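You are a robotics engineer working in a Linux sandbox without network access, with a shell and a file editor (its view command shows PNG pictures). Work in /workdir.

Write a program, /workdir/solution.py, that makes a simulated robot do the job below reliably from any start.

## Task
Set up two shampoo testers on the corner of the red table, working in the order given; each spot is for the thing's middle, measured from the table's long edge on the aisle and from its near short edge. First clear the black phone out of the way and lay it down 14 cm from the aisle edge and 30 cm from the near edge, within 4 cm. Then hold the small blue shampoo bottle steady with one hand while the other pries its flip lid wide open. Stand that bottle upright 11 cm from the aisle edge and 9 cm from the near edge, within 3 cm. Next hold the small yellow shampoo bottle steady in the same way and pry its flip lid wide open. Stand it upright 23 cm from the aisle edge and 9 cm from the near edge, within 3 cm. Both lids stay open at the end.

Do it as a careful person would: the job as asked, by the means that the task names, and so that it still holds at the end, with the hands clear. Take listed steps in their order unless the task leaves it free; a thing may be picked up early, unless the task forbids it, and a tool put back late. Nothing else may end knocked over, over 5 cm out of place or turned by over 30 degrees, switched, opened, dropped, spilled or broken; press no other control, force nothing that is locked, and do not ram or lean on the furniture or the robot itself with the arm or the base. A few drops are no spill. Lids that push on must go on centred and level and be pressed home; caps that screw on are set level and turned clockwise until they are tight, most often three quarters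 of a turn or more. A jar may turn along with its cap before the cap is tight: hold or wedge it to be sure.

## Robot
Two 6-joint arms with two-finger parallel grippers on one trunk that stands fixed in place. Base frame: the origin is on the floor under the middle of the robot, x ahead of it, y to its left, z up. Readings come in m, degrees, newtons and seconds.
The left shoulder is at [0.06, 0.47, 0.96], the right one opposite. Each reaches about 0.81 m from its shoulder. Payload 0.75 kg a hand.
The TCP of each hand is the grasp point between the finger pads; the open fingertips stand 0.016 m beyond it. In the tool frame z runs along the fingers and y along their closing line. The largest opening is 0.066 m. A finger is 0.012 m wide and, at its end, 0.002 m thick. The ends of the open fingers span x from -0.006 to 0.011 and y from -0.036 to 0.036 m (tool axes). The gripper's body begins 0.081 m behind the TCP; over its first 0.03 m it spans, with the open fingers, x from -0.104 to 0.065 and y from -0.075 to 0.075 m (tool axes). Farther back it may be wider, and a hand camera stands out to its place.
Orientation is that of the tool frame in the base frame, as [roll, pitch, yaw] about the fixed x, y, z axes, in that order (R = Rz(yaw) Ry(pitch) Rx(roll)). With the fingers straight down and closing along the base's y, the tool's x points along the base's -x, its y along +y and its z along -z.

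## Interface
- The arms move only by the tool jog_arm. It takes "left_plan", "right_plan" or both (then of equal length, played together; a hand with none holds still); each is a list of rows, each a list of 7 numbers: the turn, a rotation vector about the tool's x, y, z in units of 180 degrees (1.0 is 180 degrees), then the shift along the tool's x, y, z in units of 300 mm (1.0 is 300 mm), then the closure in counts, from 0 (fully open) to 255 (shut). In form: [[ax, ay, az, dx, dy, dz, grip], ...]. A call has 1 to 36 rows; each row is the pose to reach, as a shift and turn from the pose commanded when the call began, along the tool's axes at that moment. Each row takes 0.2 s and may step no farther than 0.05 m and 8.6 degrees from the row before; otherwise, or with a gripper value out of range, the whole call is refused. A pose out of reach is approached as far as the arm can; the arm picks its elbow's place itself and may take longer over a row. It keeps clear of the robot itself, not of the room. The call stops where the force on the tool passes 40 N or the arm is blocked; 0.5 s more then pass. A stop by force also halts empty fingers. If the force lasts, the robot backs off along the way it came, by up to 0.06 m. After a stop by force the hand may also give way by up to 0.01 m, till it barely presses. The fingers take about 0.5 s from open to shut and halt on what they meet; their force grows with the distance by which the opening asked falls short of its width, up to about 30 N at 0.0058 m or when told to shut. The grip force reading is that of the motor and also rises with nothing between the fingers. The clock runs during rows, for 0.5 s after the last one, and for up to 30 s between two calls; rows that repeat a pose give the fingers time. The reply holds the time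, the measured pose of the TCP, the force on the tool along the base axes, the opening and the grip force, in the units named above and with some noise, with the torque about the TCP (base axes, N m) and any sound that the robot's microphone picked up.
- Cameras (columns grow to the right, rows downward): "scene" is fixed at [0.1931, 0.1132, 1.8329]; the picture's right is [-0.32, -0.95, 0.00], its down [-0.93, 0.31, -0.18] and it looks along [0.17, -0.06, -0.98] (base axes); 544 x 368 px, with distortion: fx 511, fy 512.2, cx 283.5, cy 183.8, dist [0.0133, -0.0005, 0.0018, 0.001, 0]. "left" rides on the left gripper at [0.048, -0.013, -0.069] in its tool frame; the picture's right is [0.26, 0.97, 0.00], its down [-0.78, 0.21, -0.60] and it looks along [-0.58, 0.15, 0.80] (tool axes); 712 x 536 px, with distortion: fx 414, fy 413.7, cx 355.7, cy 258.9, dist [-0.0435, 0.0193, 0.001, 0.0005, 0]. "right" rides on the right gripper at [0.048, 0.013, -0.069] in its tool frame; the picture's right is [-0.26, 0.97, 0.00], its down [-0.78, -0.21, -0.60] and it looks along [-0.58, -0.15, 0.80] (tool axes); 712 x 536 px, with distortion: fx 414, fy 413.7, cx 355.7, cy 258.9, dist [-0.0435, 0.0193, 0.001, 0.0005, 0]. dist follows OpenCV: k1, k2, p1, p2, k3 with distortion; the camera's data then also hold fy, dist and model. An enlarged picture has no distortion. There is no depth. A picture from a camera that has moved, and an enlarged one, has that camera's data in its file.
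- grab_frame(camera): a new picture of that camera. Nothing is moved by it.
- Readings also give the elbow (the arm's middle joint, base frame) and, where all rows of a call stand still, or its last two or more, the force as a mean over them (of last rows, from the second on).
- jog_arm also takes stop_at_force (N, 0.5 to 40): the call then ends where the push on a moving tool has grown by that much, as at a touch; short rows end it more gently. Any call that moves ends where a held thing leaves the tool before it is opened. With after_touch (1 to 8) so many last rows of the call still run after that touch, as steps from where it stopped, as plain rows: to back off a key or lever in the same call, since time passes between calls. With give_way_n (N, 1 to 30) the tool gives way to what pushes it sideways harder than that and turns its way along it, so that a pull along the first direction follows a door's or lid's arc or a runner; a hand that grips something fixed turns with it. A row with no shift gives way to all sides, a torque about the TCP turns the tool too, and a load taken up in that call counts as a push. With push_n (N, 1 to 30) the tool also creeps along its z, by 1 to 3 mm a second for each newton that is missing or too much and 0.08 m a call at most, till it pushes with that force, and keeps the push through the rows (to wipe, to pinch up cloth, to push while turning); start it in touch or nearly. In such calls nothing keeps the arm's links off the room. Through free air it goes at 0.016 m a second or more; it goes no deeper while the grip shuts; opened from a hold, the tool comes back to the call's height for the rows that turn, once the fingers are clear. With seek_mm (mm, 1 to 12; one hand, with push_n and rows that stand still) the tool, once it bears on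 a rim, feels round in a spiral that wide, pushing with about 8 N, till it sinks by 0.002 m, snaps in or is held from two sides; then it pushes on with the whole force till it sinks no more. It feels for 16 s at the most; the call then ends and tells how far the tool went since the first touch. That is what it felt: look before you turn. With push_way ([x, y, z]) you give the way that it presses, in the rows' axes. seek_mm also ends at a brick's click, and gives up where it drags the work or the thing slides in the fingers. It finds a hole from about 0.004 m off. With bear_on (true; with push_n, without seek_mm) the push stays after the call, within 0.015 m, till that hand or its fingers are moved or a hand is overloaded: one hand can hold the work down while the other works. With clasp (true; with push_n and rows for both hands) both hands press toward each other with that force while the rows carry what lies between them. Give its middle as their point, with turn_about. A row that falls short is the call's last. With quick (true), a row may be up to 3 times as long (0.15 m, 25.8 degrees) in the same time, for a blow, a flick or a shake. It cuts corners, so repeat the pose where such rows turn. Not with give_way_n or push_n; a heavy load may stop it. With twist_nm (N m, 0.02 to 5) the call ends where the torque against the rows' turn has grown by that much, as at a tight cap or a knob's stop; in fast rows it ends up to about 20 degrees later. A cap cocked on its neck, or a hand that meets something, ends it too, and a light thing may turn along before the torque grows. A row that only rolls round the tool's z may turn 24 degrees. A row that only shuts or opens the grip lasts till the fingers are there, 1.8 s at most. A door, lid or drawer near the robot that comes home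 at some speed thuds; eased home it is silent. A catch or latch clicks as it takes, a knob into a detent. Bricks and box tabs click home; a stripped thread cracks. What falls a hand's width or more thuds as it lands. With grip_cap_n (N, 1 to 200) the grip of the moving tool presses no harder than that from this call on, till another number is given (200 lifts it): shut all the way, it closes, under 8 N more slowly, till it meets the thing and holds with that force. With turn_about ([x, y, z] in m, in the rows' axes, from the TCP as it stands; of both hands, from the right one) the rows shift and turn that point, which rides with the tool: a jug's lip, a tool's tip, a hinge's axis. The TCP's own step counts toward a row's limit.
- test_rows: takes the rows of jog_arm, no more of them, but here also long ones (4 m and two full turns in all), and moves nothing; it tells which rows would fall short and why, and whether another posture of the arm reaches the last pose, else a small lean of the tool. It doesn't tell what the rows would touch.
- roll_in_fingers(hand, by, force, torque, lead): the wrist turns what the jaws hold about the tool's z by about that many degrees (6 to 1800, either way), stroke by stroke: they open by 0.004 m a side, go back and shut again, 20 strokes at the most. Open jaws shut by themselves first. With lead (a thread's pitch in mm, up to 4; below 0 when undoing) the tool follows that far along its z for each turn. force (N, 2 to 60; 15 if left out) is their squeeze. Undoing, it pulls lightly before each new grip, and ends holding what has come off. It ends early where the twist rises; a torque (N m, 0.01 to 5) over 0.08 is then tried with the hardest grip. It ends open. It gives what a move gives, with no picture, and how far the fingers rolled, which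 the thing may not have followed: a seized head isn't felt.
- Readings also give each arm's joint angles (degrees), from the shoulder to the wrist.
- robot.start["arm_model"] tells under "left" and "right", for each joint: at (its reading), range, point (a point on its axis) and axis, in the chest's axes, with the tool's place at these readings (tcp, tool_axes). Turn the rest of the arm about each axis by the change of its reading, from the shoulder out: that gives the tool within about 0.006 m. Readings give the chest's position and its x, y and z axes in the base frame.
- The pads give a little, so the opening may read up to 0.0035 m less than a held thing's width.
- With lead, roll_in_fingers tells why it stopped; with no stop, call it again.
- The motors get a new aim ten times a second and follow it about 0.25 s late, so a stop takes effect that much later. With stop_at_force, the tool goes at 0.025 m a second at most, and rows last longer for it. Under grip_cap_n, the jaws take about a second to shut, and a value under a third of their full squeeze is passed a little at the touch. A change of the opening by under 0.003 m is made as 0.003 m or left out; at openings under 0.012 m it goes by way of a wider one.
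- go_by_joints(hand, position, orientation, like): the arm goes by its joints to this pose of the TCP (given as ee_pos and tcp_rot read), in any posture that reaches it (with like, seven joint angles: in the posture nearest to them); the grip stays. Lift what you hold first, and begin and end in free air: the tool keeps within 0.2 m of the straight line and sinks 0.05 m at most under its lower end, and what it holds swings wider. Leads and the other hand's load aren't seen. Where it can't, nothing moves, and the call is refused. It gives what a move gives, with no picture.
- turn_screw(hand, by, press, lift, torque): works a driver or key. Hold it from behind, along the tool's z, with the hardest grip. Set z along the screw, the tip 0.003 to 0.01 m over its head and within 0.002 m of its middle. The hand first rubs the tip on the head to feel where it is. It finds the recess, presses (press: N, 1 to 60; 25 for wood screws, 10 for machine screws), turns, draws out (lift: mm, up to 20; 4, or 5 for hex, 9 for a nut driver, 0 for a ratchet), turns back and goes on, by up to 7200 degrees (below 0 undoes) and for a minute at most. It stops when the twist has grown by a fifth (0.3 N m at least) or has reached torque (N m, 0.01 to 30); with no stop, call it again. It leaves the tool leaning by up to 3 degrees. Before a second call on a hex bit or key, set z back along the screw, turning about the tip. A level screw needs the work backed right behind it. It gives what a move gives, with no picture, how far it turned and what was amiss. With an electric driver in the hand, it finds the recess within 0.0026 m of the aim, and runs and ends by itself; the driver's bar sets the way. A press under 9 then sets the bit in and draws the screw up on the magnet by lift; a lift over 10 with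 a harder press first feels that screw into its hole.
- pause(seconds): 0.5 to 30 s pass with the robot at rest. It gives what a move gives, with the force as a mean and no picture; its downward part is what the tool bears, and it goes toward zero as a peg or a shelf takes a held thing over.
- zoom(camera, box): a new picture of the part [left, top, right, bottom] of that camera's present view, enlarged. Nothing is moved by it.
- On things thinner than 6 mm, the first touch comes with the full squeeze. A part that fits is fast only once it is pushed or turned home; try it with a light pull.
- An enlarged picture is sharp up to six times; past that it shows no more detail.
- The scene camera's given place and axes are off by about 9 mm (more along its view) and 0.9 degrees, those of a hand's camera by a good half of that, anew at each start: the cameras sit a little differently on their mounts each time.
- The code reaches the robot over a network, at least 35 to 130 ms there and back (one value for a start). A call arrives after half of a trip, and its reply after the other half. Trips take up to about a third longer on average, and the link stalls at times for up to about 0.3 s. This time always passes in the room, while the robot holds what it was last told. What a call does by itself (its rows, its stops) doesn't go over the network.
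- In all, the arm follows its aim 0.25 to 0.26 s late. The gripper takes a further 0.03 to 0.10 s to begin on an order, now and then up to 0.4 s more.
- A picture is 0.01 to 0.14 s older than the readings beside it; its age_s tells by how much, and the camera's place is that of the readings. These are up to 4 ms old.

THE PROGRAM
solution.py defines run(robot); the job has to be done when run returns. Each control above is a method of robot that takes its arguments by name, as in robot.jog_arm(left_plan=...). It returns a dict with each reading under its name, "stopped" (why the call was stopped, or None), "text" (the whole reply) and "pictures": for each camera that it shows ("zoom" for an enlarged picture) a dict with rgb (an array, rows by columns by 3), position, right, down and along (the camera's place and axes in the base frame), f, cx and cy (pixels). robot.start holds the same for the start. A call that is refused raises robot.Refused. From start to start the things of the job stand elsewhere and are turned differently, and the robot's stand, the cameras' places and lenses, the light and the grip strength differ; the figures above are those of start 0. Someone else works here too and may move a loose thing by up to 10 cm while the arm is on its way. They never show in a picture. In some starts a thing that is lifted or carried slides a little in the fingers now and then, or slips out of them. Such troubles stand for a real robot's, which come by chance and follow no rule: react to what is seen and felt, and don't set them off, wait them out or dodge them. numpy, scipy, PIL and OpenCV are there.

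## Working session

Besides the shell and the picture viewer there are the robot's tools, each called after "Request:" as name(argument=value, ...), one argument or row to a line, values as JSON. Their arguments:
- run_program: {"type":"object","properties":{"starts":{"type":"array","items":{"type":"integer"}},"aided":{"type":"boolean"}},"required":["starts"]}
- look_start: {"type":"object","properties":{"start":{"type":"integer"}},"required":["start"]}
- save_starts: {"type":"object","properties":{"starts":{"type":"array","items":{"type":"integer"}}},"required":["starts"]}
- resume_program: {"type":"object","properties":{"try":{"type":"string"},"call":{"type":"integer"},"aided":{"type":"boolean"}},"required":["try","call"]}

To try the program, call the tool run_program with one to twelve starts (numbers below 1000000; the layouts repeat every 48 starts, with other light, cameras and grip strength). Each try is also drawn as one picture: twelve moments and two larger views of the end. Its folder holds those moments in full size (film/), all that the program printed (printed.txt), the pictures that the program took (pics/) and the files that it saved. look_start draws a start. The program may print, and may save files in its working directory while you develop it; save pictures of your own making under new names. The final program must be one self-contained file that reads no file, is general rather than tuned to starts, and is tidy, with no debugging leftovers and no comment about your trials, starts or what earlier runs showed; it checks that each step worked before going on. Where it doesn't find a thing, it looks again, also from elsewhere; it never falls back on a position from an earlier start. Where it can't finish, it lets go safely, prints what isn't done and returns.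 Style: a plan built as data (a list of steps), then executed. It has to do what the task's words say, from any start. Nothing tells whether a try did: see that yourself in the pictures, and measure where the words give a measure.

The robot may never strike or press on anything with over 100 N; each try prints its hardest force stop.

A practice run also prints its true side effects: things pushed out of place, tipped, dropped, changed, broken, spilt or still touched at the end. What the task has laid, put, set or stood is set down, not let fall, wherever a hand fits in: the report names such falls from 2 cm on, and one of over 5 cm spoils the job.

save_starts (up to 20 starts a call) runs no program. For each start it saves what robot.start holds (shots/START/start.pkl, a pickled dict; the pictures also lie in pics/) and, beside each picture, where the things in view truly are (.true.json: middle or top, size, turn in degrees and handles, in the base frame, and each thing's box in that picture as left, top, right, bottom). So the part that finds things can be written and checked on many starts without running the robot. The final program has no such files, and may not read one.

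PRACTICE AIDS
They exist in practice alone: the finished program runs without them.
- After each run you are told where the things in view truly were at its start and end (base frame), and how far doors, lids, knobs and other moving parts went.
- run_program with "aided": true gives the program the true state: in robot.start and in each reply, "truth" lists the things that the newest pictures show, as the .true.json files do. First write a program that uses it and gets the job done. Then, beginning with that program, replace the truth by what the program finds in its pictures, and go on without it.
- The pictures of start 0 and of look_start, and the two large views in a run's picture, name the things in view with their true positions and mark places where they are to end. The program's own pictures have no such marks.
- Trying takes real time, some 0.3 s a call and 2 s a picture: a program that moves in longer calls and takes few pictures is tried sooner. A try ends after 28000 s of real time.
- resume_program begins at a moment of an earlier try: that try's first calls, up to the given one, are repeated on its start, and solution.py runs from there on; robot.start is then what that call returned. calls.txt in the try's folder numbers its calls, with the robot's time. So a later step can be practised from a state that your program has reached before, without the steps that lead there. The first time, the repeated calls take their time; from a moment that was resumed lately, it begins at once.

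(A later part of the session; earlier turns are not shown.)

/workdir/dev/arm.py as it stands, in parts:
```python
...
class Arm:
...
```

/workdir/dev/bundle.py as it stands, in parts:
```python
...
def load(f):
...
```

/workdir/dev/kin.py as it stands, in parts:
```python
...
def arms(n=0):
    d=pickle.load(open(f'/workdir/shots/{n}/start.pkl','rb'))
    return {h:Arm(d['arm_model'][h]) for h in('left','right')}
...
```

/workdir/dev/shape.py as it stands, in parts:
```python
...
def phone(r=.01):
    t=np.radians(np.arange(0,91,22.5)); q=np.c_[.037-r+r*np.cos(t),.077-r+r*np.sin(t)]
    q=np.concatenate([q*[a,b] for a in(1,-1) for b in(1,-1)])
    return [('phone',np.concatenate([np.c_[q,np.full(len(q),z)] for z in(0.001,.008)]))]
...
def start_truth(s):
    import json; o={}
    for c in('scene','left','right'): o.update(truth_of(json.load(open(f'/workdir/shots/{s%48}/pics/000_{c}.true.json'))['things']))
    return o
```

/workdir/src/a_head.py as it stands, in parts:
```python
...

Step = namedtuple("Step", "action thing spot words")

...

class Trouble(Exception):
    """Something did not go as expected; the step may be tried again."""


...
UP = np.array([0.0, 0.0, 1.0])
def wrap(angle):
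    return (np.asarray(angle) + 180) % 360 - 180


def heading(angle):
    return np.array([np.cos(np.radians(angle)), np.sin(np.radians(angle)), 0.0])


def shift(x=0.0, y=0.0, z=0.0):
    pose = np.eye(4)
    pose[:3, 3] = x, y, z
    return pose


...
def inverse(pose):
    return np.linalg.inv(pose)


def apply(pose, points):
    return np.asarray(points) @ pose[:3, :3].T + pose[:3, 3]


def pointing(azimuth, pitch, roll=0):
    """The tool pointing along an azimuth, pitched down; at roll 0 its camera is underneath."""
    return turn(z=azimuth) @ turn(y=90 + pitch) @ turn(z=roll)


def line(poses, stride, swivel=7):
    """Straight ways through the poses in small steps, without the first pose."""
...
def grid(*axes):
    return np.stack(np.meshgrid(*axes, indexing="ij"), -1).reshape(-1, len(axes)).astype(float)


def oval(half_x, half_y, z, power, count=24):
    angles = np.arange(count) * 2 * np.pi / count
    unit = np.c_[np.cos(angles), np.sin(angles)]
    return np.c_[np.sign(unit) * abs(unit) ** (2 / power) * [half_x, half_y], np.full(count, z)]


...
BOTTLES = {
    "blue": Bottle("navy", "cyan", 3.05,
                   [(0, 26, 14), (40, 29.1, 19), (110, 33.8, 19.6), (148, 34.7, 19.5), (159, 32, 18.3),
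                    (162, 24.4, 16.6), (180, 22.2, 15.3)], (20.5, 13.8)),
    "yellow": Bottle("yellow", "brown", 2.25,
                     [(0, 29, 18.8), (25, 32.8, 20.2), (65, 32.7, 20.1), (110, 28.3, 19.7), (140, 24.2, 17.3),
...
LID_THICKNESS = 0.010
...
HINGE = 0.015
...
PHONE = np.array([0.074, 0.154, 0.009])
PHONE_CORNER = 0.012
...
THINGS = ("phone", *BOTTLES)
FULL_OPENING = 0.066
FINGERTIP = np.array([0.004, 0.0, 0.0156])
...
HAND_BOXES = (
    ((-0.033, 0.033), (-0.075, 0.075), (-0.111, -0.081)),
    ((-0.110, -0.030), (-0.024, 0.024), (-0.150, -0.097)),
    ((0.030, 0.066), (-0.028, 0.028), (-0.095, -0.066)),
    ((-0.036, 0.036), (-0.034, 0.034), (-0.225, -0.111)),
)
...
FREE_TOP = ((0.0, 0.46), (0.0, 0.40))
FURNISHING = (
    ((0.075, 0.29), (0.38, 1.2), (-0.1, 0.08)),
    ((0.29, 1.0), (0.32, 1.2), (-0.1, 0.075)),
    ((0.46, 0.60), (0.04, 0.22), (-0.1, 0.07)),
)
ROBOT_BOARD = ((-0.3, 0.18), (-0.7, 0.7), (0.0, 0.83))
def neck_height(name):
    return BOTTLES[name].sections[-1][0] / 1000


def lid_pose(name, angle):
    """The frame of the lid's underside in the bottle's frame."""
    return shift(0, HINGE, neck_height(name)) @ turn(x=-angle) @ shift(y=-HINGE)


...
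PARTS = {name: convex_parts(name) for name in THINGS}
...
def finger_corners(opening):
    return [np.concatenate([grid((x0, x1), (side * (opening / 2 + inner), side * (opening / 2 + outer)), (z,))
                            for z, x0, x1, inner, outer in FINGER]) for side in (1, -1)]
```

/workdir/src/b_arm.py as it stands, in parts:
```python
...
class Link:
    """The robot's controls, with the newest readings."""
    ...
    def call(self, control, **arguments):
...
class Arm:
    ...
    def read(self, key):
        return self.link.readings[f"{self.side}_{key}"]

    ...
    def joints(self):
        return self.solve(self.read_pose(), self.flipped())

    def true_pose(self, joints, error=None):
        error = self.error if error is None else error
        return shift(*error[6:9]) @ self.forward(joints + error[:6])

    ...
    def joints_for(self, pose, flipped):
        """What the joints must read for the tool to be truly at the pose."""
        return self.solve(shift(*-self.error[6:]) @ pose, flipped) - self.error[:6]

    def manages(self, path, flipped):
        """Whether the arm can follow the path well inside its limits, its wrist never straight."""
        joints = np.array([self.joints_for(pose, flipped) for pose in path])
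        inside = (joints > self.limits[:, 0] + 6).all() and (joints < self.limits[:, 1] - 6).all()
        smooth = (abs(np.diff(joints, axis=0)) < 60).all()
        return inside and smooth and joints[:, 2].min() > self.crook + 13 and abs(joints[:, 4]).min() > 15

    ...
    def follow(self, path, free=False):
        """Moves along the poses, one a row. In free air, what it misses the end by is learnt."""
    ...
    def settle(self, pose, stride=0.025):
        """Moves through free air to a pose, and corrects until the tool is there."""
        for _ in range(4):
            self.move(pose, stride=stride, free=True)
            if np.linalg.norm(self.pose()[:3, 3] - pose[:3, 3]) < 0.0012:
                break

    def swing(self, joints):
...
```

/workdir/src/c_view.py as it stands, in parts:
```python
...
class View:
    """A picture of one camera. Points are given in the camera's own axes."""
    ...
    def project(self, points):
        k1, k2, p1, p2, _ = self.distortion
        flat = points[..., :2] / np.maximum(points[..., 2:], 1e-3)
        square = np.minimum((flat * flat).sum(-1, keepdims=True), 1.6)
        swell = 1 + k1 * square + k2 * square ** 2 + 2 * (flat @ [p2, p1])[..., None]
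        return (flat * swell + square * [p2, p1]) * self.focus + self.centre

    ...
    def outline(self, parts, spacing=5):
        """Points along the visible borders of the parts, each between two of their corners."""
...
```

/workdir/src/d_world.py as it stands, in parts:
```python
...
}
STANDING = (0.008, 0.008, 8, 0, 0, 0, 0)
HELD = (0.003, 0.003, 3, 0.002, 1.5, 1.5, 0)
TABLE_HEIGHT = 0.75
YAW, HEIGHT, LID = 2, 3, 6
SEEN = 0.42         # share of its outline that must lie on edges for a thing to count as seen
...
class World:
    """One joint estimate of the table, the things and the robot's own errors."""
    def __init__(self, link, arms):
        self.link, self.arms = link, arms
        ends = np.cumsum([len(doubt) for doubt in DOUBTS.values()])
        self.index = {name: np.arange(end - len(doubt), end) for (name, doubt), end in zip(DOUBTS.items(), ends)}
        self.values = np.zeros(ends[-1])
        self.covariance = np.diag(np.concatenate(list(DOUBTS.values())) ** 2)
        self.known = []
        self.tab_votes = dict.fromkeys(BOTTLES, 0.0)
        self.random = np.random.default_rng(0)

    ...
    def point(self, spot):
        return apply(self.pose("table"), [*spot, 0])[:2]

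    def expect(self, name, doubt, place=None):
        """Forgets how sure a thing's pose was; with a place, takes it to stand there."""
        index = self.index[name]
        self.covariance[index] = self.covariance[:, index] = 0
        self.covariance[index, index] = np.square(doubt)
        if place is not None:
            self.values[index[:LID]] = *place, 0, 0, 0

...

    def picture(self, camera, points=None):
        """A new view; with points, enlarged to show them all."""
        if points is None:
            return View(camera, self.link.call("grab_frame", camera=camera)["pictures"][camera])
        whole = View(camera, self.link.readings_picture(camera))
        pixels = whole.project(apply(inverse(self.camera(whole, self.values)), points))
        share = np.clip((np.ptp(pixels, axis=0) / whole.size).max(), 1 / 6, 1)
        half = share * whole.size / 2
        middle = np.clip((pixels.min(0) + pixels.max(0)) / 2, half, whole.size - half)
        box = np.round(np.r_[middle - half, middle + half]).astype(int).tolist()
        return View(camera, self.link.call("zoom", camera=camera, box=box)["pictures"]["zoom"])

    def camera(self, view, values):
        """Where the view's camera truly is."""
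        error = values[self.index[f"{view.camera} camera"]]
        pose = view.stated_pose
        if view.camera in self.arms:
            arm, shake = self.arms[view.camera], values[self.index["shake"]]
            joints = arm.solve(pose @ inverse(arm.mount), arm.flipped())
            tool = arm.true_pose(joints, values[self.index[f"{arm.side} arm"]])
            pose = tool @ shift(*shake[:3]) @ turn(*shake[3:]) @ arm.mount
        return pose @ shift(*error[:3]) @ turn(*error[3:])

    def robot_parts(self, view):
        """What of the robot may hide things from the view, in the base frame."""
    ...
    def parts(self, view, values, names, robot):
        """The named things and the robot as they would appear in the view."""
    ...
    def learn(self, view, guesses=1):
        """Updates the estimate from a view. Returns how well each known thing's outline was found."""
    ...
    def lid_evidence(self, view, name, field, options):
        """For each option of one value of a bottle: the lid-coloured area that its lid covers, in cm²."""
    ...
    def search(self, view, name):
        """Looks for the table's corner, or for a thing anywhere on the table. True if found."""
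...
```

```bash
cd /workdir; python3 - <<'EOF'
s=open('src/d_world.py').read()
a=s.index("    def picture(self, camera, points=None):"); b=s.index("    def camera(self, view, values):")
s=s[:a]+'''    def picture(self, camera):
        return View(camera, self.link.call("grab_frame", camera=camera)["pictures"][camera])

    def enlarged(self, points):
        """A new view of the scene camera that just takes in the points."""
        whole = self.whole_scene
        pixels = whole.project(apply(inverse(self.camera(whole, self.values)), points))
        half = np.clip((np.ptp(pixels, axis=0) / whole.size).max(), 1 / 6, 1) * whole.size / 2
        middle = np.clip((pixels.min(0) + pixels.max(0)) / 2, half, whole.size - half)
        box = np.round(np.r_[middle - half, middle + half]).astype(int).tolist()
        return View("scene", self.link.call("zoom", camera="scene", box=box)["pictures"]["zoom"])

    def overview(self):
        return self.enlarged(apply(self.pose("table"), np.r_[grid(*FREE_TOP, (0,)), grid((0.03, 0.38), (0.05, 0.36), (0.19,))]))

    def close_up(self, name):
        return self.enlarged(apply(self.pose(name), grid((-0.045, 0.045), (-0.035, 0.05), (0, neck_height(name) + 0.02))))

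'''+s[b:]
s=s.replace("        self.known = []\n","        self.whole_scene = View(\"scene\", link.readings[\"pictures\"][\"scene\"])\n        self.known = []\n")
s=s.replace("STANDING = (0.008, 0.008, 8, 0, 0, 0, 0)\n","RESTING = (0.002, 0.002, 2, 0, 0, 0, 0)\nHANDLED = (0.008, 0.008, 8, 0, 0, 0, 0)\n")
open('src/d_world.py','w').write(s)
EOF
cat > src/e_plan.py <<'EOF'
# ---------------------------------------------------------------- planning

LEAST_GAP = 0.005       # nothing that moves comes closer to anything than this
EASY_GAP = 0.025        # a gap this wide costs nothing
TRAVEL_HEIGHT = 0.24    # over the table, for the lowest point of a hand
GRIP_DEPTH = 0.048      # of the pads under a bottle's lid

# `hold` is the tool's pose in the thing's frame, `back` the way from there to where it waits.
Grip = namedtuple("Grip", "arm hold opening back cost")
Move = namedtuple("Move", "grip flipped entry route cost")
Pry = namedtuple("Pry", "roll flipped entry cost")


def box_surface(box, spacing=0.016):
    points = grid(*(np.linspace(low, high, int((high - low) / spacing) + 2) for low, high in box))
    return points[(points[:, :, None] == np.array(box)).any((1, 2))]


HAND_SURFACE = np.concatenate([box_surface(box) for box in HAND_BOXES])


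def hand_points(opening):
    along = np.linspace(0, 1, 9)[:, None, None]
    fingers = [(corners[:4] + along * (corners[4:] - corners[:4])).reshape(-1, 3) for corners in finger_corners(opening)]
    return np.concatenate([HAND_SURFACE, *fingers, *(finger[-4:] - 0.02 * UP for finger in fingers)])


def thing_boxes(name, lid_angle):
    """A thing as (pose, box, corner radius) in its own frame."""
    if name == "phone":
        return [(np.eye(4), (*np.outer(PHONE[:2] / 2, (-1, 1)), (0, PHONE[2])), PHONE_CORNER)]
    neck = neck_height(name)
    return [(np.eye(4), ((-0.035, 0.035), (-0.02, 0.02), (0, neck - 0.018)), 0.015),
            (np.eye(4), ((-0.025, 0.025), (-0.018, 0.018), (0, neck)), 0.014),
            (lid_pose(name, lid_angle), ((-0.022, 0.022), (-0.019, 0.015), (0, LID_THICKNESS)), 0.01)]


class Obstacles:
    """Boxes with rounded upright edges, given as (pose, box, corner radius)."""

    def __init__(self, boxes):
        self.boxes = [(inverse(pose @ shift(*np.mean(box, 1))), np.ptp(box, axis=1) / 2, radius)
                      for pose, box, radius in boxes]

    def gaps(self, points, poses):
        """For each pose, the least distance from the points carried by it to any box."""
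        poses, least = np.array(poses), np.inf
        for to_box, half, radius in self.boxes:
            inner = to_box @ poses
            x, y, z = (abs(inner[:, :3, :3] @ points.T + inner[:, :3, 3:]) - half[:, None]).transpose(1, 0, 2)
            level = np.hypot(np.maximum(x + radius, 0), np.maximum(y + radius, 0)) - radius
            least = np.minimum(least, np.hypot(np.maximum(level, 0), np.maximum(z, 0)).min(1))
        return least


def crowding(gap, least=LEAST_GAP):
    """The cost of passing something at this distance."""
    return np.inf if gap < least else 3 * (max(0, EASY_GAP - gap) / EASY_GAP) ** 2


def bottle_grip(arm, name, end, pitch, roll, opening):
    """Across the bottle's thin axis, coming from one end (0 or 180) of its wide axis."""
    hold = shift(z=neck_height(name) - GRIP_DEPTH) @ pointing(end, pitch, roll)
    return Grip(arm, hold, opening, -0.09 * hold[:3, 2], 0.3 * (opening < FULL_OPENING) + 0.2 * (roll != 0))


def pry_poses(name, roll):
    """Poses of the shut prying hand in the bottle's frame: where it looks, then three strokes.

    The fingertips come under the tab, lift it on its arc about the hinge, back off,
    and push the lid's underside on over the hinge.
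    """
    def tip(y, z, pitch):
        return shift(0, y, neck_height(name) + z) @ pointing(90, pitch, roll) @ shift(*-FINGERTIP)

    def arc(angle, radius, pitch):
        return tip(HINGE - radius * np.cos(np.radians(angle)), radius * np.sin(np.radians(angle)), pitch)

    look = tip(-0.060, -0.002, 5)
    ready = tip(-0.024, -0.002, 5)
    lift = [tip(-0.0115, -0.002, 5)] + [arc(angle, 0.026, 5 + angle / 6) for angle in range(5, 70, 10)]
    push = [tip(-0.016, 0.024, 16), tip(-0.016, 0.014, 25), tip(0.020, 0.014, 25), tip(0.039, 0.012, 25)]
    leave = [tip(0.030, 0.024, 25), tip(-0.020, 0.035, 20), look]
    return look, ready, lift, push, leave


class Planner:
    """Searches for moves that the arms can make, in the world as it is now known."""

    def __init__(self, world, name=None):
        self.world, self.name = world, name
        self.arms = world.arms
        table = world.pose("table")
        self.boxes = [(table, box, 0) for box in FURNISHING] + [(np.eye(4), ROBOT_BOARD, 0)]
        for other in THINGS:
            if other != name and other in world.known:
                self.boxes += self.boxes_at(other, world.pose(other))
        self.for_thing = Obstacles(self.boxes)
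        self.boxes.append((table, ((0, 1), (0, 1), (-0.1, 0)), 0))
        self.for_hand = Obstacles(self.boxes)
        self.route_store = {}

    def boxes_at(self, name, pose):
        return [(pose @ inner, box, radius) for inner, box, radius in thing_boxes(name, self.world[name][LID])]

    def hand_cost(self, arm, path, opening, flipped, obstacles=None):
        if not arm.manages(path, flipped):
            return np.inf
        return crowding((obstacles or self.for_hand).gaps(hand_points(opening), path).min())

    def way_in(self, arm, poses, opening, flipped, obstacles=None):
        """The cheapest way down from travel height and on through the poses, as (cost, poses)."""
        if not arm.manages(poses, flipped):
            return np.inf, None
        lowest = apply(poses[0], hand_points(opening))[:, 2].min()
        rise = max(0, self.world.pose("table")[2, 3] + TRAVEL_HEIGHT - lowest)
        home = (arm.shoulder - poses[0][:3, 3]) * [1, 1, 0]
        best = np.inf, None
        for draw in (0.0, 0.05, 0.10):
            way = [shift(*rise * UP + draw * home / np.linalg.norm(home)) @ poses[0], *poses]
            cost = draw + self.hand_cost(arm, way[:1] + line(way, 0.02), opening, flipped, obstacles)
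            if cost < best[0]:
                best = cost, way
            if cost == draw:
                break
        return best

    def entry(self, grip, place, flipped):
        frame = self.world.frame(place)
        poses = [frame @ shift(*grip.back) @ grip.hold, frame @ grip.hold]
        return self.way_in(grip.arm, poses, grip.opening, flipped)

    def along(self, route, stride=0.02, swivel=15):
        """The thing's poses along a list of places."""
        poses = [self.world.frame(route[0])]
        for a, b in itertools.pairwise(np.array(route)):
            count = int(max(1, np.ceil(np.linalg.norm(b[:2] - a[:2]) / stride), np.ceil(abs(b[2] - a[2]) / swivel)))
            poses += [self.world.frame(a + (b - a) * t) for t in np.arange(1, count + 1) / count]
        return poses

    def routes(self, start, target):
        """The few best ways for the thing alone, straight or by one corner, as (cost, places)."""
        key = (*start, *target)
        if key not in self.route_store:
            lid = lid_pose(self.name, self.world[self.name][LID]) if self.name in BOTTLES else None
            shapes = [points for _, points in PARTS[self.name]]
            if lid is None:
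                points = oval(*PHONE[:2] / 2, PHONE[2] / 2, 8, 8)
                points = np.r_[shapes[0], box_surface(((-0.037, 0.037), (-0.065, 0.065), (0.004, 0.005)))]
            else:
                points = np.concatenate([shape[:24:2] for shape in shapes[:-2]] + [apply(lid, shapes[-2][::2])])
            first, last = self.for_thing.gaps(points, [self.world.frame(start), self.world.frame(target)])
            least, found = min(LEAST_GAP, first - 0.001), []
            swivel = wrap(target[2] - start[2])
            corners = [self.world.point(spot) for spot in grid(np.arange(0.08, 0.32, 0.05), np.arange(0.08, 0.32, 0.05))]
            for yaw in (swivel, swivel - 360 * np.sign(swivel))[:1 + (abs(swivel) > 90)] if last >= LEAST_GAP else ():
                end = (*target[:2], start[2] + yaw)
                options = [[start, end]] + [[start, (*corner, start[2] + share * yaw), end]
                                            for corner in corners for share in (0, 1)]
                lengths = [np.linalg.norm(np.diff(np.array(route)[:, :2], axis=0), axis=1).sum() for route in options]
                kept = []
                for n in np.argsort(lengths, kind="stable"):
                    gaps = self.for_thing.gaps(points, self.along(options[n]))
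                    if gaps.min() >= least:
                        tight = np.mean([crowding(gap, least) for gap in np.sort(gaps)[:4]])
                        kept.append((3 * lengths[n] + abs(yaw) / 360 + 0.1 * len(options[n]) + tight, options[n]))
                    if len(kept) == 12:
                        break
                found += sorted(kept, key=lambda route: route[0])[:4]
            self.route_store[key] = sorted(found, key=lambda route: route[0])
        return self.route_store[key]

    def best_move(self, grips, targets, start=None, flipped=None):
        """The cheapest way to take the thing to one of the (cost, place) targets, or None.

        With `flipped` given, the hand already holds the thing in that posture of the wrist.
        """
        start = tuple(self.world.place(self.name) if start is None else start)
        holds = []
        for grip in grips:
            for posture in (False, True) if flipped is None else (flipped,):
                cost, entry = self.entry(grip, start, posture) if flipped is None else (0, None)
                if cost < np.inf:
                    holds.append((cost + grip.cost, grip, posture, entry))
        best = Move(None, None, None, None, np.inf)
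        pairs = sorted(itertools.product(holds, targets), key=lambda pair: pair[0][0] + pair[1][0])
        for (cost, grip, posture, entry), (worth, target) in pairs:
            cost += worth
            if cost + 0.5 >= best.cost:
                break
            cost += self.entry(grip, target, posture)[0]
            for length, route in self.routes(start, tuple(target)) if cost < best.cost else ():
                if cost + length < best.cost:
                    path = [pose @ grip.hold for pose in self.along(route)]
                    total = cost + length + self.hand_cost(grip.arm, path, min(grip.opening, 0.05), posture)
                    if total < best.cost:
                        best = Move(grip, posture, entry, route, total)
        return best if best.grip else None

    def presses(self):
        """Ways to rest both fingertips on the middle of the phone."""
        yaw = self.world[self.name][YAW]
        options = itertools.product(self.arms.values(), range(0, 101, 20), (46, 55, 65, 78))
        return [Grip(arm, shift(z=PHONE[2]) @ pointing(azimuth * arm.senses[0] - yaw, pitch) @ shift(-0.0088, 0, -FINGERTIP[2]),
                     0.046, 0.04 * UP, (78 - pitch) / 100 + 0.5 * (arm.side == "left")) for arm, azimuth, pitch in options]

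    def grasps(self):
        """Ways to take a bottle; an open lid leaves room only from the side."""
        pitches = (15, 25, 40, 55, 70, 82, 90) if self.world[self.name][LID] < 20 else (15, 25)
        return [bottle_grip(arm, self.name, end, pitch, roll, opening)
                for arm, end, pitch, roll, opening
                in itertools.product(self.arms.values(), (0, 180), pitches, (0, 180), (FULL_OPENING, 0.054))
                if roll == 0 or pitch > 60]

    def holds(self):
        """The left hand's grips from the side that leave the tab facing the right hand."""
        return [bottle_grip(self.arms["left"], self.name, 0, pitch, 0, opening)
                for pitch in (15, 25) for opening in (FULL_OPENING, 0.054)]

    def best_pry(self, pose, holder):
        """The cheapest way for the right hand to pry at a bottle that the left holds so, or None."""
        obstacles = Obstacles(self.boxes + [(holder, box, 0) for box in HAND_BOXES])
        options = []
        for roll, flipped in itertools.product((-90, 90), (False, True)):
            look, ready, lift, push, leave = pry_poses(self.name, roll)
            strokes = [pose @ stroke for stroke in (look, ready, lift[-1], *push[1:], *leave)]
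            cost, entry = self.way_in(self.arms["right"], strokes, 0.02, flipped, obstacles)
            options.append(Pry(roll, flipped, entry and entry[:2], cost))
        best = min(options, key=lambda pry: pry.cost)
        return best if best.entry else None

    def goal_places(self, spot, yaws):
        """Targets at the spot and, at a cost, a little beside it."""
        offsets = [(0, np.zeros(2))] + [(0.8, 0.011 * heading(angle)[:2]) for angle in range(0, 360, 90)]
        return [(cost, (*self.world.point(spot) + offset, yaw)) for cost, offset in offsets for yaw in yaws]

    def work_places(self, goal):
        """Places off the goal where both hands have room to open the bottle, as (cost, place)."""
        hold, places = self.holds()[0], []
        for *spot, yaw in grid(np.arange(0.06, 0.23, 0.04), np.arange(0.15, 0.34, 0.035), (-75, -60, -45, -30)):
            place = (*self.world.point(spot), yaw)
            frame = self.world.frame(place)
            distance = np.linalg.norm(np.subtract(spot, goal))
            cost = min(self.entry(hold, place, flipped)[0] for flipped in (False, True)) if distance > 0.055 else np.inf
            pry = self.best_pry(frame, frame @ hold.hold) if cost < np.inf else None
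            if pry:
                places.append((cost + 1.5 * pry.cost + 2 * distance, place))
        return sorted(places)[:16]

    def spare_places(self, cost_of):
        """Places all over the free top, priced by a function of the place."""
        places = [(*self.world.point(spot), yaw) for *spot, yaw
                  in grid(np.arange(0.06, 0.32, 0.05), np.arange(0.08, 0.34, 0.05), range(-180, 180, 45))]
        return sorted((cost_of(place), place) for place in places)[:80]


EOF
cat > src/f_job.py <<'EOF'
# ---------------------------------------------------------------- the job

WIDE_OPEN = 130         # of the lid's 150 degrees
LIFT = 0.014            # the soft arm raises a bottle by about two thirds of this
PRESS = 0.010           # aimed below the phone's face, for about 7 N
PARKING = {"left": shift(0.28, 0.56, 1.06) @ pointing(0, 88), "right": shift(0.30, -0.44, 1.06) @ pointing(0, 88)}
# Azimuth, pitch and roll from which the right hand's camera looks at the table; mirrored for the left.
OUTLOOKS = ((50, 80, 0), (90, 55, 0), (25, 55, -70), (70, 70, 60), (30, 65, 0), (60, 45, 0))


class Job:
    def __init__(self, robot):
        link = Link(robot)
        self.arms = {side: Arm(link, side) for side in ("left", "right")}
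        self.world = World(link, self.arms)
        self.ways_out = {}          # for each lowered hand: its first way back, in the tool's axes
        self.held = None            # the bottle in a hand, as (name, grip)
        self.calibrated = False

    # -- getting about

    def travel(self, arm, pose, flipped=False):
        """From one pose at travel height to another, over the top if the direct way is tight."""
        start, end = arm.joints(), arm.joints_for(pose, flipped)
        if abs(end - start).max() < 3:
            return
        between = [arm.true_pose(start + (end - start) * t) for t in np.linspace(0, 1, 16)]
        if Planner(self.world).for_hand.gaps(hand_points(FULL_OPENING), between).min() < EASY_GAP:
            raised = arm.joints_for(PARKING[arm.side], False)[1:3]
            arm.swing(np.r_[start[0], raised, start[3:]])
            arm.swing(np.r_[end[0], raised, end[3:]])
        arm.swing(end)

    def descend(self, arm, entry, flipped, way_out):
        self.travel(arm, entry[0], flipped)
        self.ways_out[arm.side] = np.zeros(3)
        arm.move(entry[1], stride=0.035, free=True)
        arm.settle(entry[1])
        return entry[1][:3, :3].T @ way_out

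    def withdraw(self, arm):
        """Backs a lowered, empty hand away and raises it to travel height."""
        if arm.side not in self.ways_out:
            return
        back = self.ways_out[arm.side]
        if back.any():
            arm.move(arm.pose() @ shift(*back), stride=0.018)
            self.ways_out[arm.side] = np.zeros(3)
        pose = arm.pose()
        _, way = Planner(self.world).way_in(arm, [pose], arm.read("grip_width"), arm.flipped())
        del self.ways_out[arm.side]
        lowest = apply(pose, hand_points(FULL_OPENING))[:, 2].min()
        arm.move(way[0] if way else shift(z=max(0, TABLE_HEIGHT + TRAVEL_HEIGHT - lowest)) @ pose, stride=0.035)

    def park(self, arm):
        self.withdraw(arm)
        self.travel(arm, PARKING[arm.side])
        arm.fingers(FULL_OPENING)

    def clear_hands(self):
        """Sets down what is held, lets go and parks both hands."""
        for arm in sorted(self.arms.values(), key=lambda arm: bool(self.held) and arm is self.held[1].arm):
            if self.held and arm is self.held[1].arm:
                self.let_go()
            self.park(arm)

    # -- looking

    def outlooks(self, arm):
        """Takes the hand to one pose after another from which its camera sees the table."""
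        target = apply(self.world.pose("table"), [0.16, 0.18, 0.04]) if self.world.known else np.array([0.42, 0, 0.79])
        sense, sight = arm.senses[0], arm.mount[:3, :3] @ [0, -0.18, 1]
        for azimuth, pitch, roll in OUTLOOKS:
            attitude = pointing(sense * azimuth, pitch, sense * roll)
            poses = [shift(*target - apply(attitude, arm.mount[:3, 3] + distance * sight)) @ attitude
                     for distance in np.arange(0.3, 0.5, 0.02)]
            usable = [(pose, flipped) for pose in poses for flipped in (False, True) if arm.manages([pose], flipped)
                      and apply(pose, hand_points(FULL_OPENING))[:, 2].min() > TABLE_HEIGHT + TRAVEL_HEIGHT]
            if usable:
                self.travel(arm, *usable[0])
                yield self.world.picture(arm.side)

    def views_from_afar(self):
        world = self.world
        yield world.overview() if world.known else world.picture("scene")
        for arm in self.arms.values():
            yield from self.outlooks(arm)
            self.park(arm)

    def find(self, names):
        """Searches for things with the scene camera, then from the hands."""
        for view in self.views_from_afar():
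            names = [name for name in names if not self.world.search(view, name)]
            self.world.learn(view)
            if not names:
                return self.clear_hands()
        raise Trouble(f"cannot find the {' and the '.join(names)}")

    def survey(self):
        """With the hands parked, brings every thing's place up to date."""
        world = self.world
        self.clear_hands()
        if "table" not in world.known:
            self.find(["table"])
        lost = [name for name in THINGS if name not in world.known]
        if len(lost) < len(THINGS):
            found = world.learn(world.overview())
            lost = [name for name in THINGS if (found.get(name) or 0) < SEEN]
        if lost:
            self.find(lost)
        for name in BOTTLES:
            view = world.close_up(name)
            world.learn(view)
            self.read_lid(name, [view])
        if not self.calibrated:
            for arm in self.arms.values():
                self.calibrate(arm)
            world.learn(world.overview())
            self.calibrated = True
        for name in THINGS:
            world.expect(name, RESTING)

    def calibrate(self, arm):
        good = 0
        for view in self.outlooks(arm):
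            found = self.world.learn(view, guesses=10)
            good += sum((share or 0) >= SEEN for share in found.values()) >= 3
            if good == 3:
                break
        self.park(arm)
        if good < 2:
            raise Trouble(f"the {arm.side} hand's camera does not make out the table")

    def read_lid(self, name, views):
        angles = np.arange(0, 151, 10)
        evidence = sum(self.world.lid_evidence(view, name, LID, angles) for view in views)
        self.world.values[self.world.index[name][LID]] = angles[evidence.argmax()]

    def confirm(self, name, cameras):
        """Looks again before touching a thing; raises Trouble unless all is where it was."""
        world, before, seen = self.world, self.world.place(name), False
        for camera in cameras:
            found = world.learn(world.overview() if camera == "scene" else world.picture(camera))
            seen |= (found[name] or 0) >= SEEN
            gone = [other for other in THINGS if found[other] is not None and found[other] < SEEN / 2]
            if gone and camera == "scene":
                raise Trouble(f"the {gone[0]} is no longer where it was")
        change = world.place(name) - before
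        if not seen or np.linalg.norm(change[:2]) > 0.01 or abs(wrap(change[2])) > 12:
            raise Trouble(f"the {name} is not where it was")

    # -- handling

    def reach_for(self, name, move):
        """Brings the hand to its grip on the thing, looking again on the way."""
        grip, arm, world = move.grip, move.grip.arm, self.world
        way_out = self.descend(arm, move.entry, move.flipped, world.frame(move.route[0])[:3, :3] @ grip.back)
        self.confirm(name, ("scene", arm.side))
        frame = world.frame(world.place(name))
        arm.fingers(grip.opening)
        self.ways_out[arm.side] = way_out
        arm.move(frame @ shift(*0.6 * grip.back) @ grip.hold, frame @ shift(*0.15 * grip.back) @ grip.hold, stride=0.015, free=True)
        arm.settle(frame @ shift(*(0.15 if name == "phone" else 0) * grip.back) @ grip.hold, stride=0.008)

    def lead(self, name, grip, route, height):
        """Takes the thing along the route, the hand aimed higher by `height`."""
        world = self.world
        here = world.place(name)
        start = (*here[:2], route[0][2] + wrap(here[2] - route[0][2]))
        path = [shift(z=height) @ pose @ grip.hold for pose in Planner(world, name).along([start, *route[1:]], 0.011, 5)]
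        world.expect(name, HANDLED)
        grip.arm.move(path[0], stride=0.006)
        try:
            grip.arm.follow(path)
        finally:
            pose = grip.arm.pose() @ inverse(grip.hold)
            world.expect(name, HANDLED, (*pose[:2, 3], np.degrees(np.arctan2(pose[1, 0], pose[0, 0]))))

    def check_hold(self):
        name, grip = self.held
        if not 0.027 < grip.arm.read("grip_width") < 0.046:
            raise Trouble(f"the {name} bottle is not between the fingers")

    def carry(self, name, move):
        """Takes the bottle, unless it is held, and carries it low to the route's end; keeps hold."""
        grip, arm, world = move.grip, move.grip.arm, self.world
        if not self.held:
            self.reach_for(name, move)
            self.held = name, grip
            arm.fingers(0)
        self.check_hold()
        self.lead(name, grip, move.route, LIFT)
        self.check_hold()
        arm.move(shift(z=-0.002) @ world.frame(move.route[-1]) @ grip.hold, stride=0.004)
        world.expect(name, HELD, wrap(move.route[-1]))

    def let_go(self):
        """Lowers the held bottle onto the table, opens the fingers and withdraws."""
        (name, grip), world = self.held, self.world
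        arm = grip.arm
        above = (arm.pose() @ inverse(grip.hold))[2, 3] - world.pose("table")[2, 3]
        if above > 0.002:
            arm.move(shift(z=-above - 0.002) @ arm.pose(), stride=0.004)
        arm.fingers(0.046)
        arm.fingers(grip.opening)
        self.held = None
        world.expect(name, HANDLED, world.place(name))
        self.withdraw(arm)

    def relocate(self, name, move):
        self.carry(name, move)
        self.survey()

    def make_room(self, name, spot):
        """Puts the bottle that most hinders this thing's way to the spot somewhere else."""
        world = self.world
        way = np.linspace(world.place(name)[:2], world.point(spot), 8)

        def room(place):
            return np.linalg.norm(way - place[:2], axis=1).min()

        for other in sorted(BOTTLES, key=lambda other: room(world.place(other))):
            if other != name and world[other][LID] < WIDE_OPEN:
                planner = Planner(world, other)
                places = planner.spare_places(lambda place: 30 * max(0, 0.17 - room(place)) + abs(wrap(place[2] + 60)) / 200)
                here = world.place(other)
                move = planner.best_move(planner.grasps(), [(cost, place) for cost, place in places
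                                                            if np.linalg.norm(place[:2] - here[:2]) > 0.04])
                if move:
                    return self.relocate(other, move)
        raise Trouble(f"there is no clear way for the {name}")

    # -- the steps; each gets somewhat nearer to its end, and is called until that is reached

    def slide(self, name, spot):
        """The phone is wider than the fingers open, so they press on its face and slide it."""
        planner, yaw = Planner(self.world, name), self.world[name][YAW]
        move = planner.best_move(planner.presses(), [(cost + abs(place[2] - yaw) / 100, place) for cost, place
                                                     in planner.goal_places(spot, yaw + np.arange(-75, 76, 25))])
        if not move:
            return self.make_room(name, spot)
        self.reach_for(name, move)
        self.lead(name, move.grip, move.route, -PRESS)
        self.survey()

    def open(self, name, spot):
        """Brings the bottle into the left hand where there is room, and pries with the right."""
        planner = Planner(self.world, name)
        places = planner.work_places(spot)
        move = planner.best_move(planner.holds(), places)
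        if move:
            self.carry(name, move)
            return self.pry(name)
        grasps, start = planner.grasps(), self.world.place(name)
        move = places and planner.best_move(grasps, places)
        if places and not move:
            ideal = np.array(places[0][1])
            nearer = planner.spare_places(lambda place: 10 * np.linalg.norm(place[:2] - ideal[:2]) + abs(wrap(place[2] - ideal[2])) / 200)
            move = np.linalg.norm(start[:2] - ideal[:2]) > 0.06 and planner.best_move(grasps, nearer)
        return self.relocate(name, move) if move else self.make_room(name, spot)

    def pry(self, name):
        world, arm, holder = self.world, self.arms["right"], self.held[1].arm
        pry = Planner(world, name).best_pry(world.pose(name), holder.pose())
        if not pry:
            raise Trouble(f"the right hand has no room at the {name} bottle")
        look, ready, lift, push, leave = pry_poses(name, pry.roll)
        way_out = self.descend(arm, pry.entry, pry.flipped, 0.03 * (UP - world.pose(name)[:3, 1]))
        for _ in range(3):
            world.expect(name, HELD)
            world.learn(world.close_up(name))
            self.confirm(name, ("right",))
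            bottle = world.pose(name)
            arm.fingers(0)
            self.ways_out[arm.side] = way_out
            if world[name][LID] < 50:
                arm.settle(bottle @ ready, stride=0.012)
                arm.move(*(bottle @ pose for pose in lift), stride=0.0025)
            arm.move(*(bottle @ pose for pose in push), stride=0.004)
            arm.move(*(bottle @ pose for pose in leave), stride=0.015)
            self.ways_out[arm.side] = np.zeros(3)
            arm.fingers(FULL_OPENING)
            self.check_hold()
            self.read_lid(name, [world.close_up(name), world.picture(arm.side)])
            if world[name][LID] >= WIDE_OPEN:
                return self.park(arm)
        raise Trouble(f"the {name} lid does not come open")

    def stand(self, name, spot):
        planner = Planner(self.world, name)
        if self.held:
            grip = self.held[1]
            move = planner.best_move([grip], planner.goal_places(spot, range(-100, -10, 10)), flipped=grip.arm.flipped())
            return self.relocate(name, move) if move else self.survey()
        move = planner.best_move(planner.grasps(), planner.goal_places(spot, range(-180, 180, 20)))
        return self.relocate(name, move) if move else self.make_room(name, spot)

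    def done(self, step):
        world = self.world
        if step.thing not in world.known:
            return False
        if step.action == "open":
            return world[step.thing][LID] >= WIDE_OPEN
        in_hand = self.held and self.held[0] == step.thing
        return not in_hand and np.linalg.norm(world.place(step.thing)[:2] - world.point(step.spot)) < 0.7 * step.tolerance


def run(robot):
    job = Job(robot)
    tries = dict.fromkeys(PLAN, 0)
    surveyed = False
    while True:
        step = next((step for step in PLAN if not job.done(step)), None)
        if step is None or tries[step] == MOST_TRIES:
            break
        tries[step] += 1
        try:
            if surveyed:
                getattr(job, step.action)(step.thing, step.spot)
            else:
                job.survey()
            surveyed = True
        except Trouble as trouble:
            print(f"Trying to {step.words}: {trouble}.")
            surveyed = False
    try:
        job.clear_hands()
    except Trouble as trouble:
        print(f"Clearing the hands: {trouble}.")
    undone = [step.words for step in PLAN if not job.done(step)]
    print("Not done: " + "; ".join(undone) + "." if undone else "All steps are done.")
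EOF
python3 - <<'EOF'
s=open('/workdir/src/a_head.py').read()
a=s.index('Step = namedtuple'); b=s.index('class Trouble')
s=s[:a]+'''Step = namedtuple("Step", "action thing spot tolerance words")

PLAN = [
    Step("slide", "phone", (0.30, 0.14), 0.04, "lay the phone at its spot"),
    Step("open", "blue", (0.09, 0.11), None, "hold the blue bottle and pry its lid open"),
    Step("stand", "blue", (0.09, 0.11), 0.03, "stand the blue bottle at its spot"),
    Step("open", "yellow", (0.09, 0.23), None, "hold the yellow bottle and pry its lid open"),
    Step("stand", "yellow", (0.09, 0.23), 0.03, "stand the yellow bottle at its spot"),
]
MOST_TRIES = 10


'''+s[b:]
open('/workdir/src/a_head.py','w').write(s)
EOF
cat > dev/test_plan.py <<'EOF'
import sys,pickle,time,json,glob; sys.path.insert(0,'/workdir/dev')
from shape import start_truth
exec(''.join(open(f).read() for f in sorted(glob.glob('/workdir/src/[a-f]_*.py'))))
np.set_printoptions(precision=2,suppress=True,linewidth=170)
class R: pass
def desc(W,name,m):
    T=W.frame(m.route[0])@m.grip.hold; z=T[:3,2]; c=W['table'][:2]
    return f"{name[0]}:{m.grip.arm.side[0]}{'F' if m.flipped else ''} p{np.degrees(np.arcsin(-z[2])):.0f} o{m.grip.opening*1000:.0f} n{len(m.route)-2} ->{(m.route[-1][0]-c[0])*100:.0f},{(m.route[-1][1]-c[1])*100:.0f},{wrap(m.route[-1][2]):.0f} c{m.cost:.1f}"
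class Dry(Job):
    log=''
    def survey(s): s.held=None
    def reach_for(s,name,m): s.log+=' | '+desc(s.world,name,m)
    def lead(s,name,grip,route,h): s.world.expect(name,RESTING,route[-1])
    def carry(s,name,m): s.log+=' | '+desc(s.world,name,m); s.held=name,m.grip; s.world.expect(name,RESTING,wrap(m.route[-1])); m.grip.arm.flipped=lambda: m.flipped
    def pry(s,name):
        p=Planner(s.world,name).best_pry(s.world.pose(name),s.world.pose(name)@s.held[1].hold); s.log+=f" PRY {p.roll}{'F' if p.flipped else ''} {p.cost:.1f}" if p else ' NOPRY'; s.world.values[s.world.index[name][LID]]=150
def dry(s,T=None):
    r=R(); r.start=pickle.load(open(f'/workdir/shots/{s}/start.pkl','rb')); J=Dry(r); W=J.world; T=T or start_truth(s); t=time.time()
    for n in('table',*THINGS): W.expect(n,RESTING,T[n]); W.known.append(n)
    for k in range(14):
        step=next((x for x in PLAN if not J.done(x)),None)
        if step is None: break
        try: getattr(J,step.action)(step.thing,step.spot)
        except Trouble as e: J.log+=f' !!! {e}'; break
    return f"{s} {time.time()-t:.0f}s{J.log}"+(' UNFINISHED' if step else '')
if __name__=='__main__':
    for s in eval(sys.argv[1]): print(dry(s),flush=True)
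EOF
export OMP_NUM_THREADS=1; (python3 dev/test_plan.py "[0,1,2,3]" > /tmp/a.txt 2>&1 & python3 dev/test_plan.py "[9,15,23,32]" > /tmp/b.txt 2>&1; wait); cat /tmp/a.txt /tmp/b.txt
```

```text
0 11s | p:r p55 o46 n0 ->30,14,-129 c4.6 | b:l p25 o66 n0 ->10,22,-75 c1.0 PRY -90 1.5 | b:l p25 o66 n0 ->9,11,-80 c0.5 | y:lF p25 o66 n0 ->6,29,-60 c3.1 PRY -90 1.5 | y:lF p25 o66 n0 ->9,23,-80 c0.5
1 18s | p:r p55 o46 n0 ->30,14,-29 c4.7 | b:l p25 o66 n0 ->10,22,-75 c0.9 PRY -90 1.5 | b:l p25 o66 n0 ->9,11,-80 c0.5 | y:lF p40 o66 n0 ->6,29,-60 c1.4 | y:lF p25 o66 n0 ->6,29,-60 c0.5 PRY -90 1.5 | y:lF p25 o66 n0 ->9,23,-80 c0.5
2 16s | p:r p65 o46 n0 ->30,14,-86 c4.4 | b:l p15 o54 n0 ->14,18,-75 c4.0 PRY -90 0.0 | b:l p15 o54 n0 ->9,11,-80 c0.8 !!! there is no clear way for the yellow UNFINISHED
3 14s | p:r p55 o46 n0 ->30,14,-104 c4.5 | b:l p25 o66 n0 ->6,22,-75 c4.4 PRY -90 1.5 | b:l p25 o66 n1 ->9,11,-70 c1.3 | y:lF p25 o66 n0 ->6,29,-60 c1.0 PRY -90 1.5 | y:lF p25 o66 n0 ->9,23,-80 c0.5
9 19s | p:r p65 o46 n0 ->30,14,81 c4.6 | b:l p25 o66 n0 ->14,18,-75 c0.6 PRY -90 1.5 | b:l p25 o66 n0 ->9,11,-80 c0.5 | y:l p70 o66 n0 ->6,32,-60 c2.0 | y:lF p25 o66 n0 ->6,29,-60 c0.6 PRY -90 1.5 | y:lF p25 o66 n0 ->9,23,-80 c0.5
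15 30s | p:r p65 o46 n1 ->30,14,176 c4.7 | b:l p15 o54 n0 ->6,22,-75 c4.4 PRY -90 0.0 | b:l p15 o54 n0 ->8,11,-80 c4.1 | y:l p90 o66 n0 ->6,29,-60 c1.3 | y:lF p15 o66 n0 ->6,29,-60 c0.5 PRY -90 0.1 | y:lF p15 o66 n0 ->9,23,-60 c0.4
23 28s | b:r p15 o66 n0 ->6,33,-90 c1.3 | p:r p65 o46 n0 ->30,14,177 c4.7 | b:l p25 o66 n0 ->6,22,-75 c1.0 PRY -90 1.5 | b:l p25 o66 n0 ->9,11,-80 c0.6 | y:l p70 o66 n0 ->6,32,-60 c1.6 | y:lF p15 o66 n0 ->6,29,-45 c0.5 PRY -90 0.0 | y:lF p15 o66 n0 ->9,23,-60 c0.4
32 17s | p:r p65 o46 n0 ->30,14,77 c4.6 | b:l p15 o54 n0 ->6,26,-75 c3.9 PRY -90 0.0 | b:lF p25 o66 n0 ->9,11,-40 c0.7 | y:lF p25 o66 n1 ->10,29,-45 c2.0 PRY -90 1.5 | y:lF p25 o66 n0 ->9,23,-40 c0.5
```

```bash
cd /workdir; python3 - <<'EOF'
s=open('src/e_plan.py').read()
s=s.replace('''        self.for_thing = Obstacles(self.boxes)
        self.boxes.append((table, ((0, 1), (0, 1), (-0.1, 0)), 0))
        self.for_hand = Obstacles(self.boxes)
''','''        self.obstacles = Obstacles(self.boxes)
''').replace('self.for_thing','self.obstacles').replace('self.for_hand','self.obstacles')
s=s.replace('''        return [bottle_grip(self.arms["left"], self.name, 0, pitch, 0, opening)
                for pitch in (15, 25) for opening in (FULL_OPENING, 0.054)]''','''        return [bottle_grip(self.arms["left"], self.name, 0, pitch, 0, opening)
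                for pitch in (15, 20) for opening in (FULL_OPENING, 0.054)]''')
s=s.replace('''                points = oval(*PHONE[:2] / 2, PHONE[2] / 2, 8, 8)\n''','')
open('src/e_plan.py','w').write(s)
s=open('src/f_job.py').read().replace('.for_hand','.obstacles'); open('src/f_job.py','w').write(s)
s=open('src/a_head.py').read().replace('''    ((0.075, 0.29), (0.38, 1.2), (-0.1, 0.08)),
''','''    ((0.075, 0.17), (0.38, 1.2), (-0.1, 0.05)),
    ((0.17, 0.29), (0.38, 1.2), (-0.1, 0.08)),
'''); open('src/a_head.py','w').write(s)
EOF
cat > dev/debug.py <<'EOF'


# ================================================================ development logging
import pickle, sys, traceback
np.set_printoptions(precision=1, suppress=True, linewidth=200)
LOG = []
STATE = {"n": 0, "truth": {}}
def log(*a):
    LOG.append(f"[{STATE['n']}] " + " ".join(str(x) for x in a))
    open("log.txt", "w").write("\n".join(LOG) + "\n")
def _truth(T):
    for t in T or []:
        n = t["name"]
        if n == "shampoo bottle": STATE["truth"]["blue" if t["size"][2] > .175 else "yellow"] = t
        elif n == "black phone": STATE["truth"]["phone"] = t
        elif n.startswith("red table"): STATE["truth"]["table"] = t
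        elif n.endswith("lid"): STATE["truth"][n.split()[0] + " lid"] = t
_call = Link.call
def call(self, control, **k):
    STATE["n"] += 1
    o = _call(self, control, **k)
    _truth(o.get("truth"))
    if o.get("stopped") or "out of reach" in o["text"] or "sound" in o["text"].lower():
        log("  REPLY", control, [x for x in o["text"].split("\n") if not x.startswith(("left", "right_", "right joints", "chest", "clock"))])
    if control in ("grab_frame", "zoom"): STATE["pic"] = o["pictures"]["zoom" if control == "zoom" else k["camera"]]
    if control == "jog_arm" and VERBOSE:
        s = "left" if "left_plan" in k else "right"; r = self.readings
        log("    jog", s, len(k[s + "_plan"]), r[s + "_ee_pos"], r[s + "_contact_force"], r[s + "_grip_width"])
    return o
Link.call = call
VERBOSE = False
_View = View.__init__
def vinit(self, camera, picture):
    _View(self, camera, picture); self.raw = picture; self.n = STATE["n"]
View.__init__ = vinit
def errs(w):
    T, out = STATE["truth"], ""
    c = np.array(T["table"]["top"][:2]) - [.29, .17] if "table" in T else None
    for n in THINGS:
        if n not in w.known: continue
        p = (inverse(w.pose("table")) @ w.pose(n) @ shift(z=0 if n == "phone" else neck_height(n) / 2))[:2, 3]
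        out += f" {n[0]}({p[0]*1000:.0f},{p[1]*1000:.0f},{wrap(w[n][2]):.0f}" + (f",L{w[n][LID]:.0f}" if w[n][LID] else "") + ")"
        if c is not None and n in T:
            e = (p - (np.array(T[n]["centre"][:2]) - c)) * 1000; a = w[n][2] - w["table"][2] - T[n]["yaw"]
            out += f"e[{e[0]:.0f},{e[1]:.0f},{wrap(2 * a) / 2 if n == 'phone' else wrap(a):.0f}" + (f",t{T[n]['tilt']}" if T[n]["tilt"] else "") + (f",l{T[n+' lid']['now']:.0f}" if T.get(n + " lid", {}).get("now", 0) > 1 else "") + "]"
    return out
_learn = World.learn
def learn(self, view, *a, **k):
    before = dict(values=self.values.copy(), covariance=self.covariance.copy(), known=list(self.known), votes=dict(self.tab_votes))
    pickle.dump(dict(pic=view.raw, camera=view.camera, before=before, truth=dict(STATE["truth"]), closure={s: a.closure for s, a in self.arms.items()},
                     readings={k: v for k, v in self.link.readings.items() if k not in ("pictures", "truth", "text")}), open(f"v{view.n:03d}_{view.camera}.pkl", "wb"))
    found = _learn(self, view, *a, **k)
    im = (255 * (view.raw["rgb"][:, :, ::-1] / 255.) ** .7).astype(np.uint8).copy()
    o = view.outline(self.parts(view, self.values, self.known, self.robot_parts(view)))
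    for u in o.pixels: cv2.circle(im, tuple(np.round(u * 8).astype(int)), 7, (0, 255, 0), -1, cv2.LINE_AA, 3)
    cv2.imwrite(f"v{view.n:03d}_{view.camera}.jpg", im)
    log("  look", view.camera, " ".join(f"{n[0]}{v:.2f}" if v is not None else f"{n[0]}-" for n, v in found.items()), errs(self), "tab", np.array([self.tab_votes[n] for n in BOTTLES]))
    return found
World.learn = learn
_lid = Job.read_lid
def read_lid(self, name, views):
    _lid(self, name, views)
    for v in views: cv2.imwrite(f"lid{v.n:03d}_{v.camera}.jpg", v.raw["rgb"][:, :, ::-1])
    if self.world[name][LID] or STATE["truth"].get(name + " lid", {}).get("now", 0) > 1: log("  lid", name, self.world[name][LID], STATE["truth"].get(name + " lid", {}).get("now"))
Job.read_lid = read_lid
def _wrap(cls, name, say):
    f = getattr(cls, name)
    def g(self, *a, **k):
        log(name, say(self, *a), "t", self.world.link.readings["clock"])
        try: return f(self, *a, **k)
        except Trouble as t:
            log("TROUBLE in", name, t); raise
    setattr(cls, name, g)
def desc(self, name, m):
    W = self.world; z = (W.frame(m.route[0]) @ m.grip.hold)[:3, 2]; c = W["table"][:2]
    return f"{name} {m.grip.arm.side}{'F' if m.flipped else ''} az{np.degrees(np.arctan2(z[1], z[0])):.0f} p{np.degrees(np.arcsin(-z[2])):.0f} o{m.grip.opening*1000:.0f} " + ">".join(f"({(p[0]-c[0])*100:.0f},{(p[1]-c[1])*100:.0f},{p[2]:.0f})" for p in m.route) + f" c{m.cost:.1f}"
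for _n in ("slide", "open", "stand", "pry", "make_room", "find"): _wrap(Job, _n, lambda s, *a: a[0])
for _n in ("carry", "reach_for"): _wrap(Job, _n, desc)
_wrap(Job, "survey", lambda s: "")
_wrap(Job, "check_hold", lambda s: (s.held[1].arm.read("grip_width"), s.held[1].arm.read("grasp_force")))
_run = run
def run(robot):
    _truth(robot.start.get("truth"))
    try: _run(robot)
    except Exception: log(traceback.format_exc()); raise
EOF
cat > dev/build.sh <<'EOF'
#!/bin/sh
cd /workdir; cat src/[a-f]_*.py > solution.py
[ "$1" = final ] || cat dev/debug.py >> solution.py
[ -n "$2" ] && echo "$2" >> solution.py
python3 -c "import ast;ast.parse(open('solution.py').read())"
EOF
chmod +x dev/build.sh; dev/build.sh dev "VERBOSE=True; MOST_TRIES=3"
```

```text
(no output)
```

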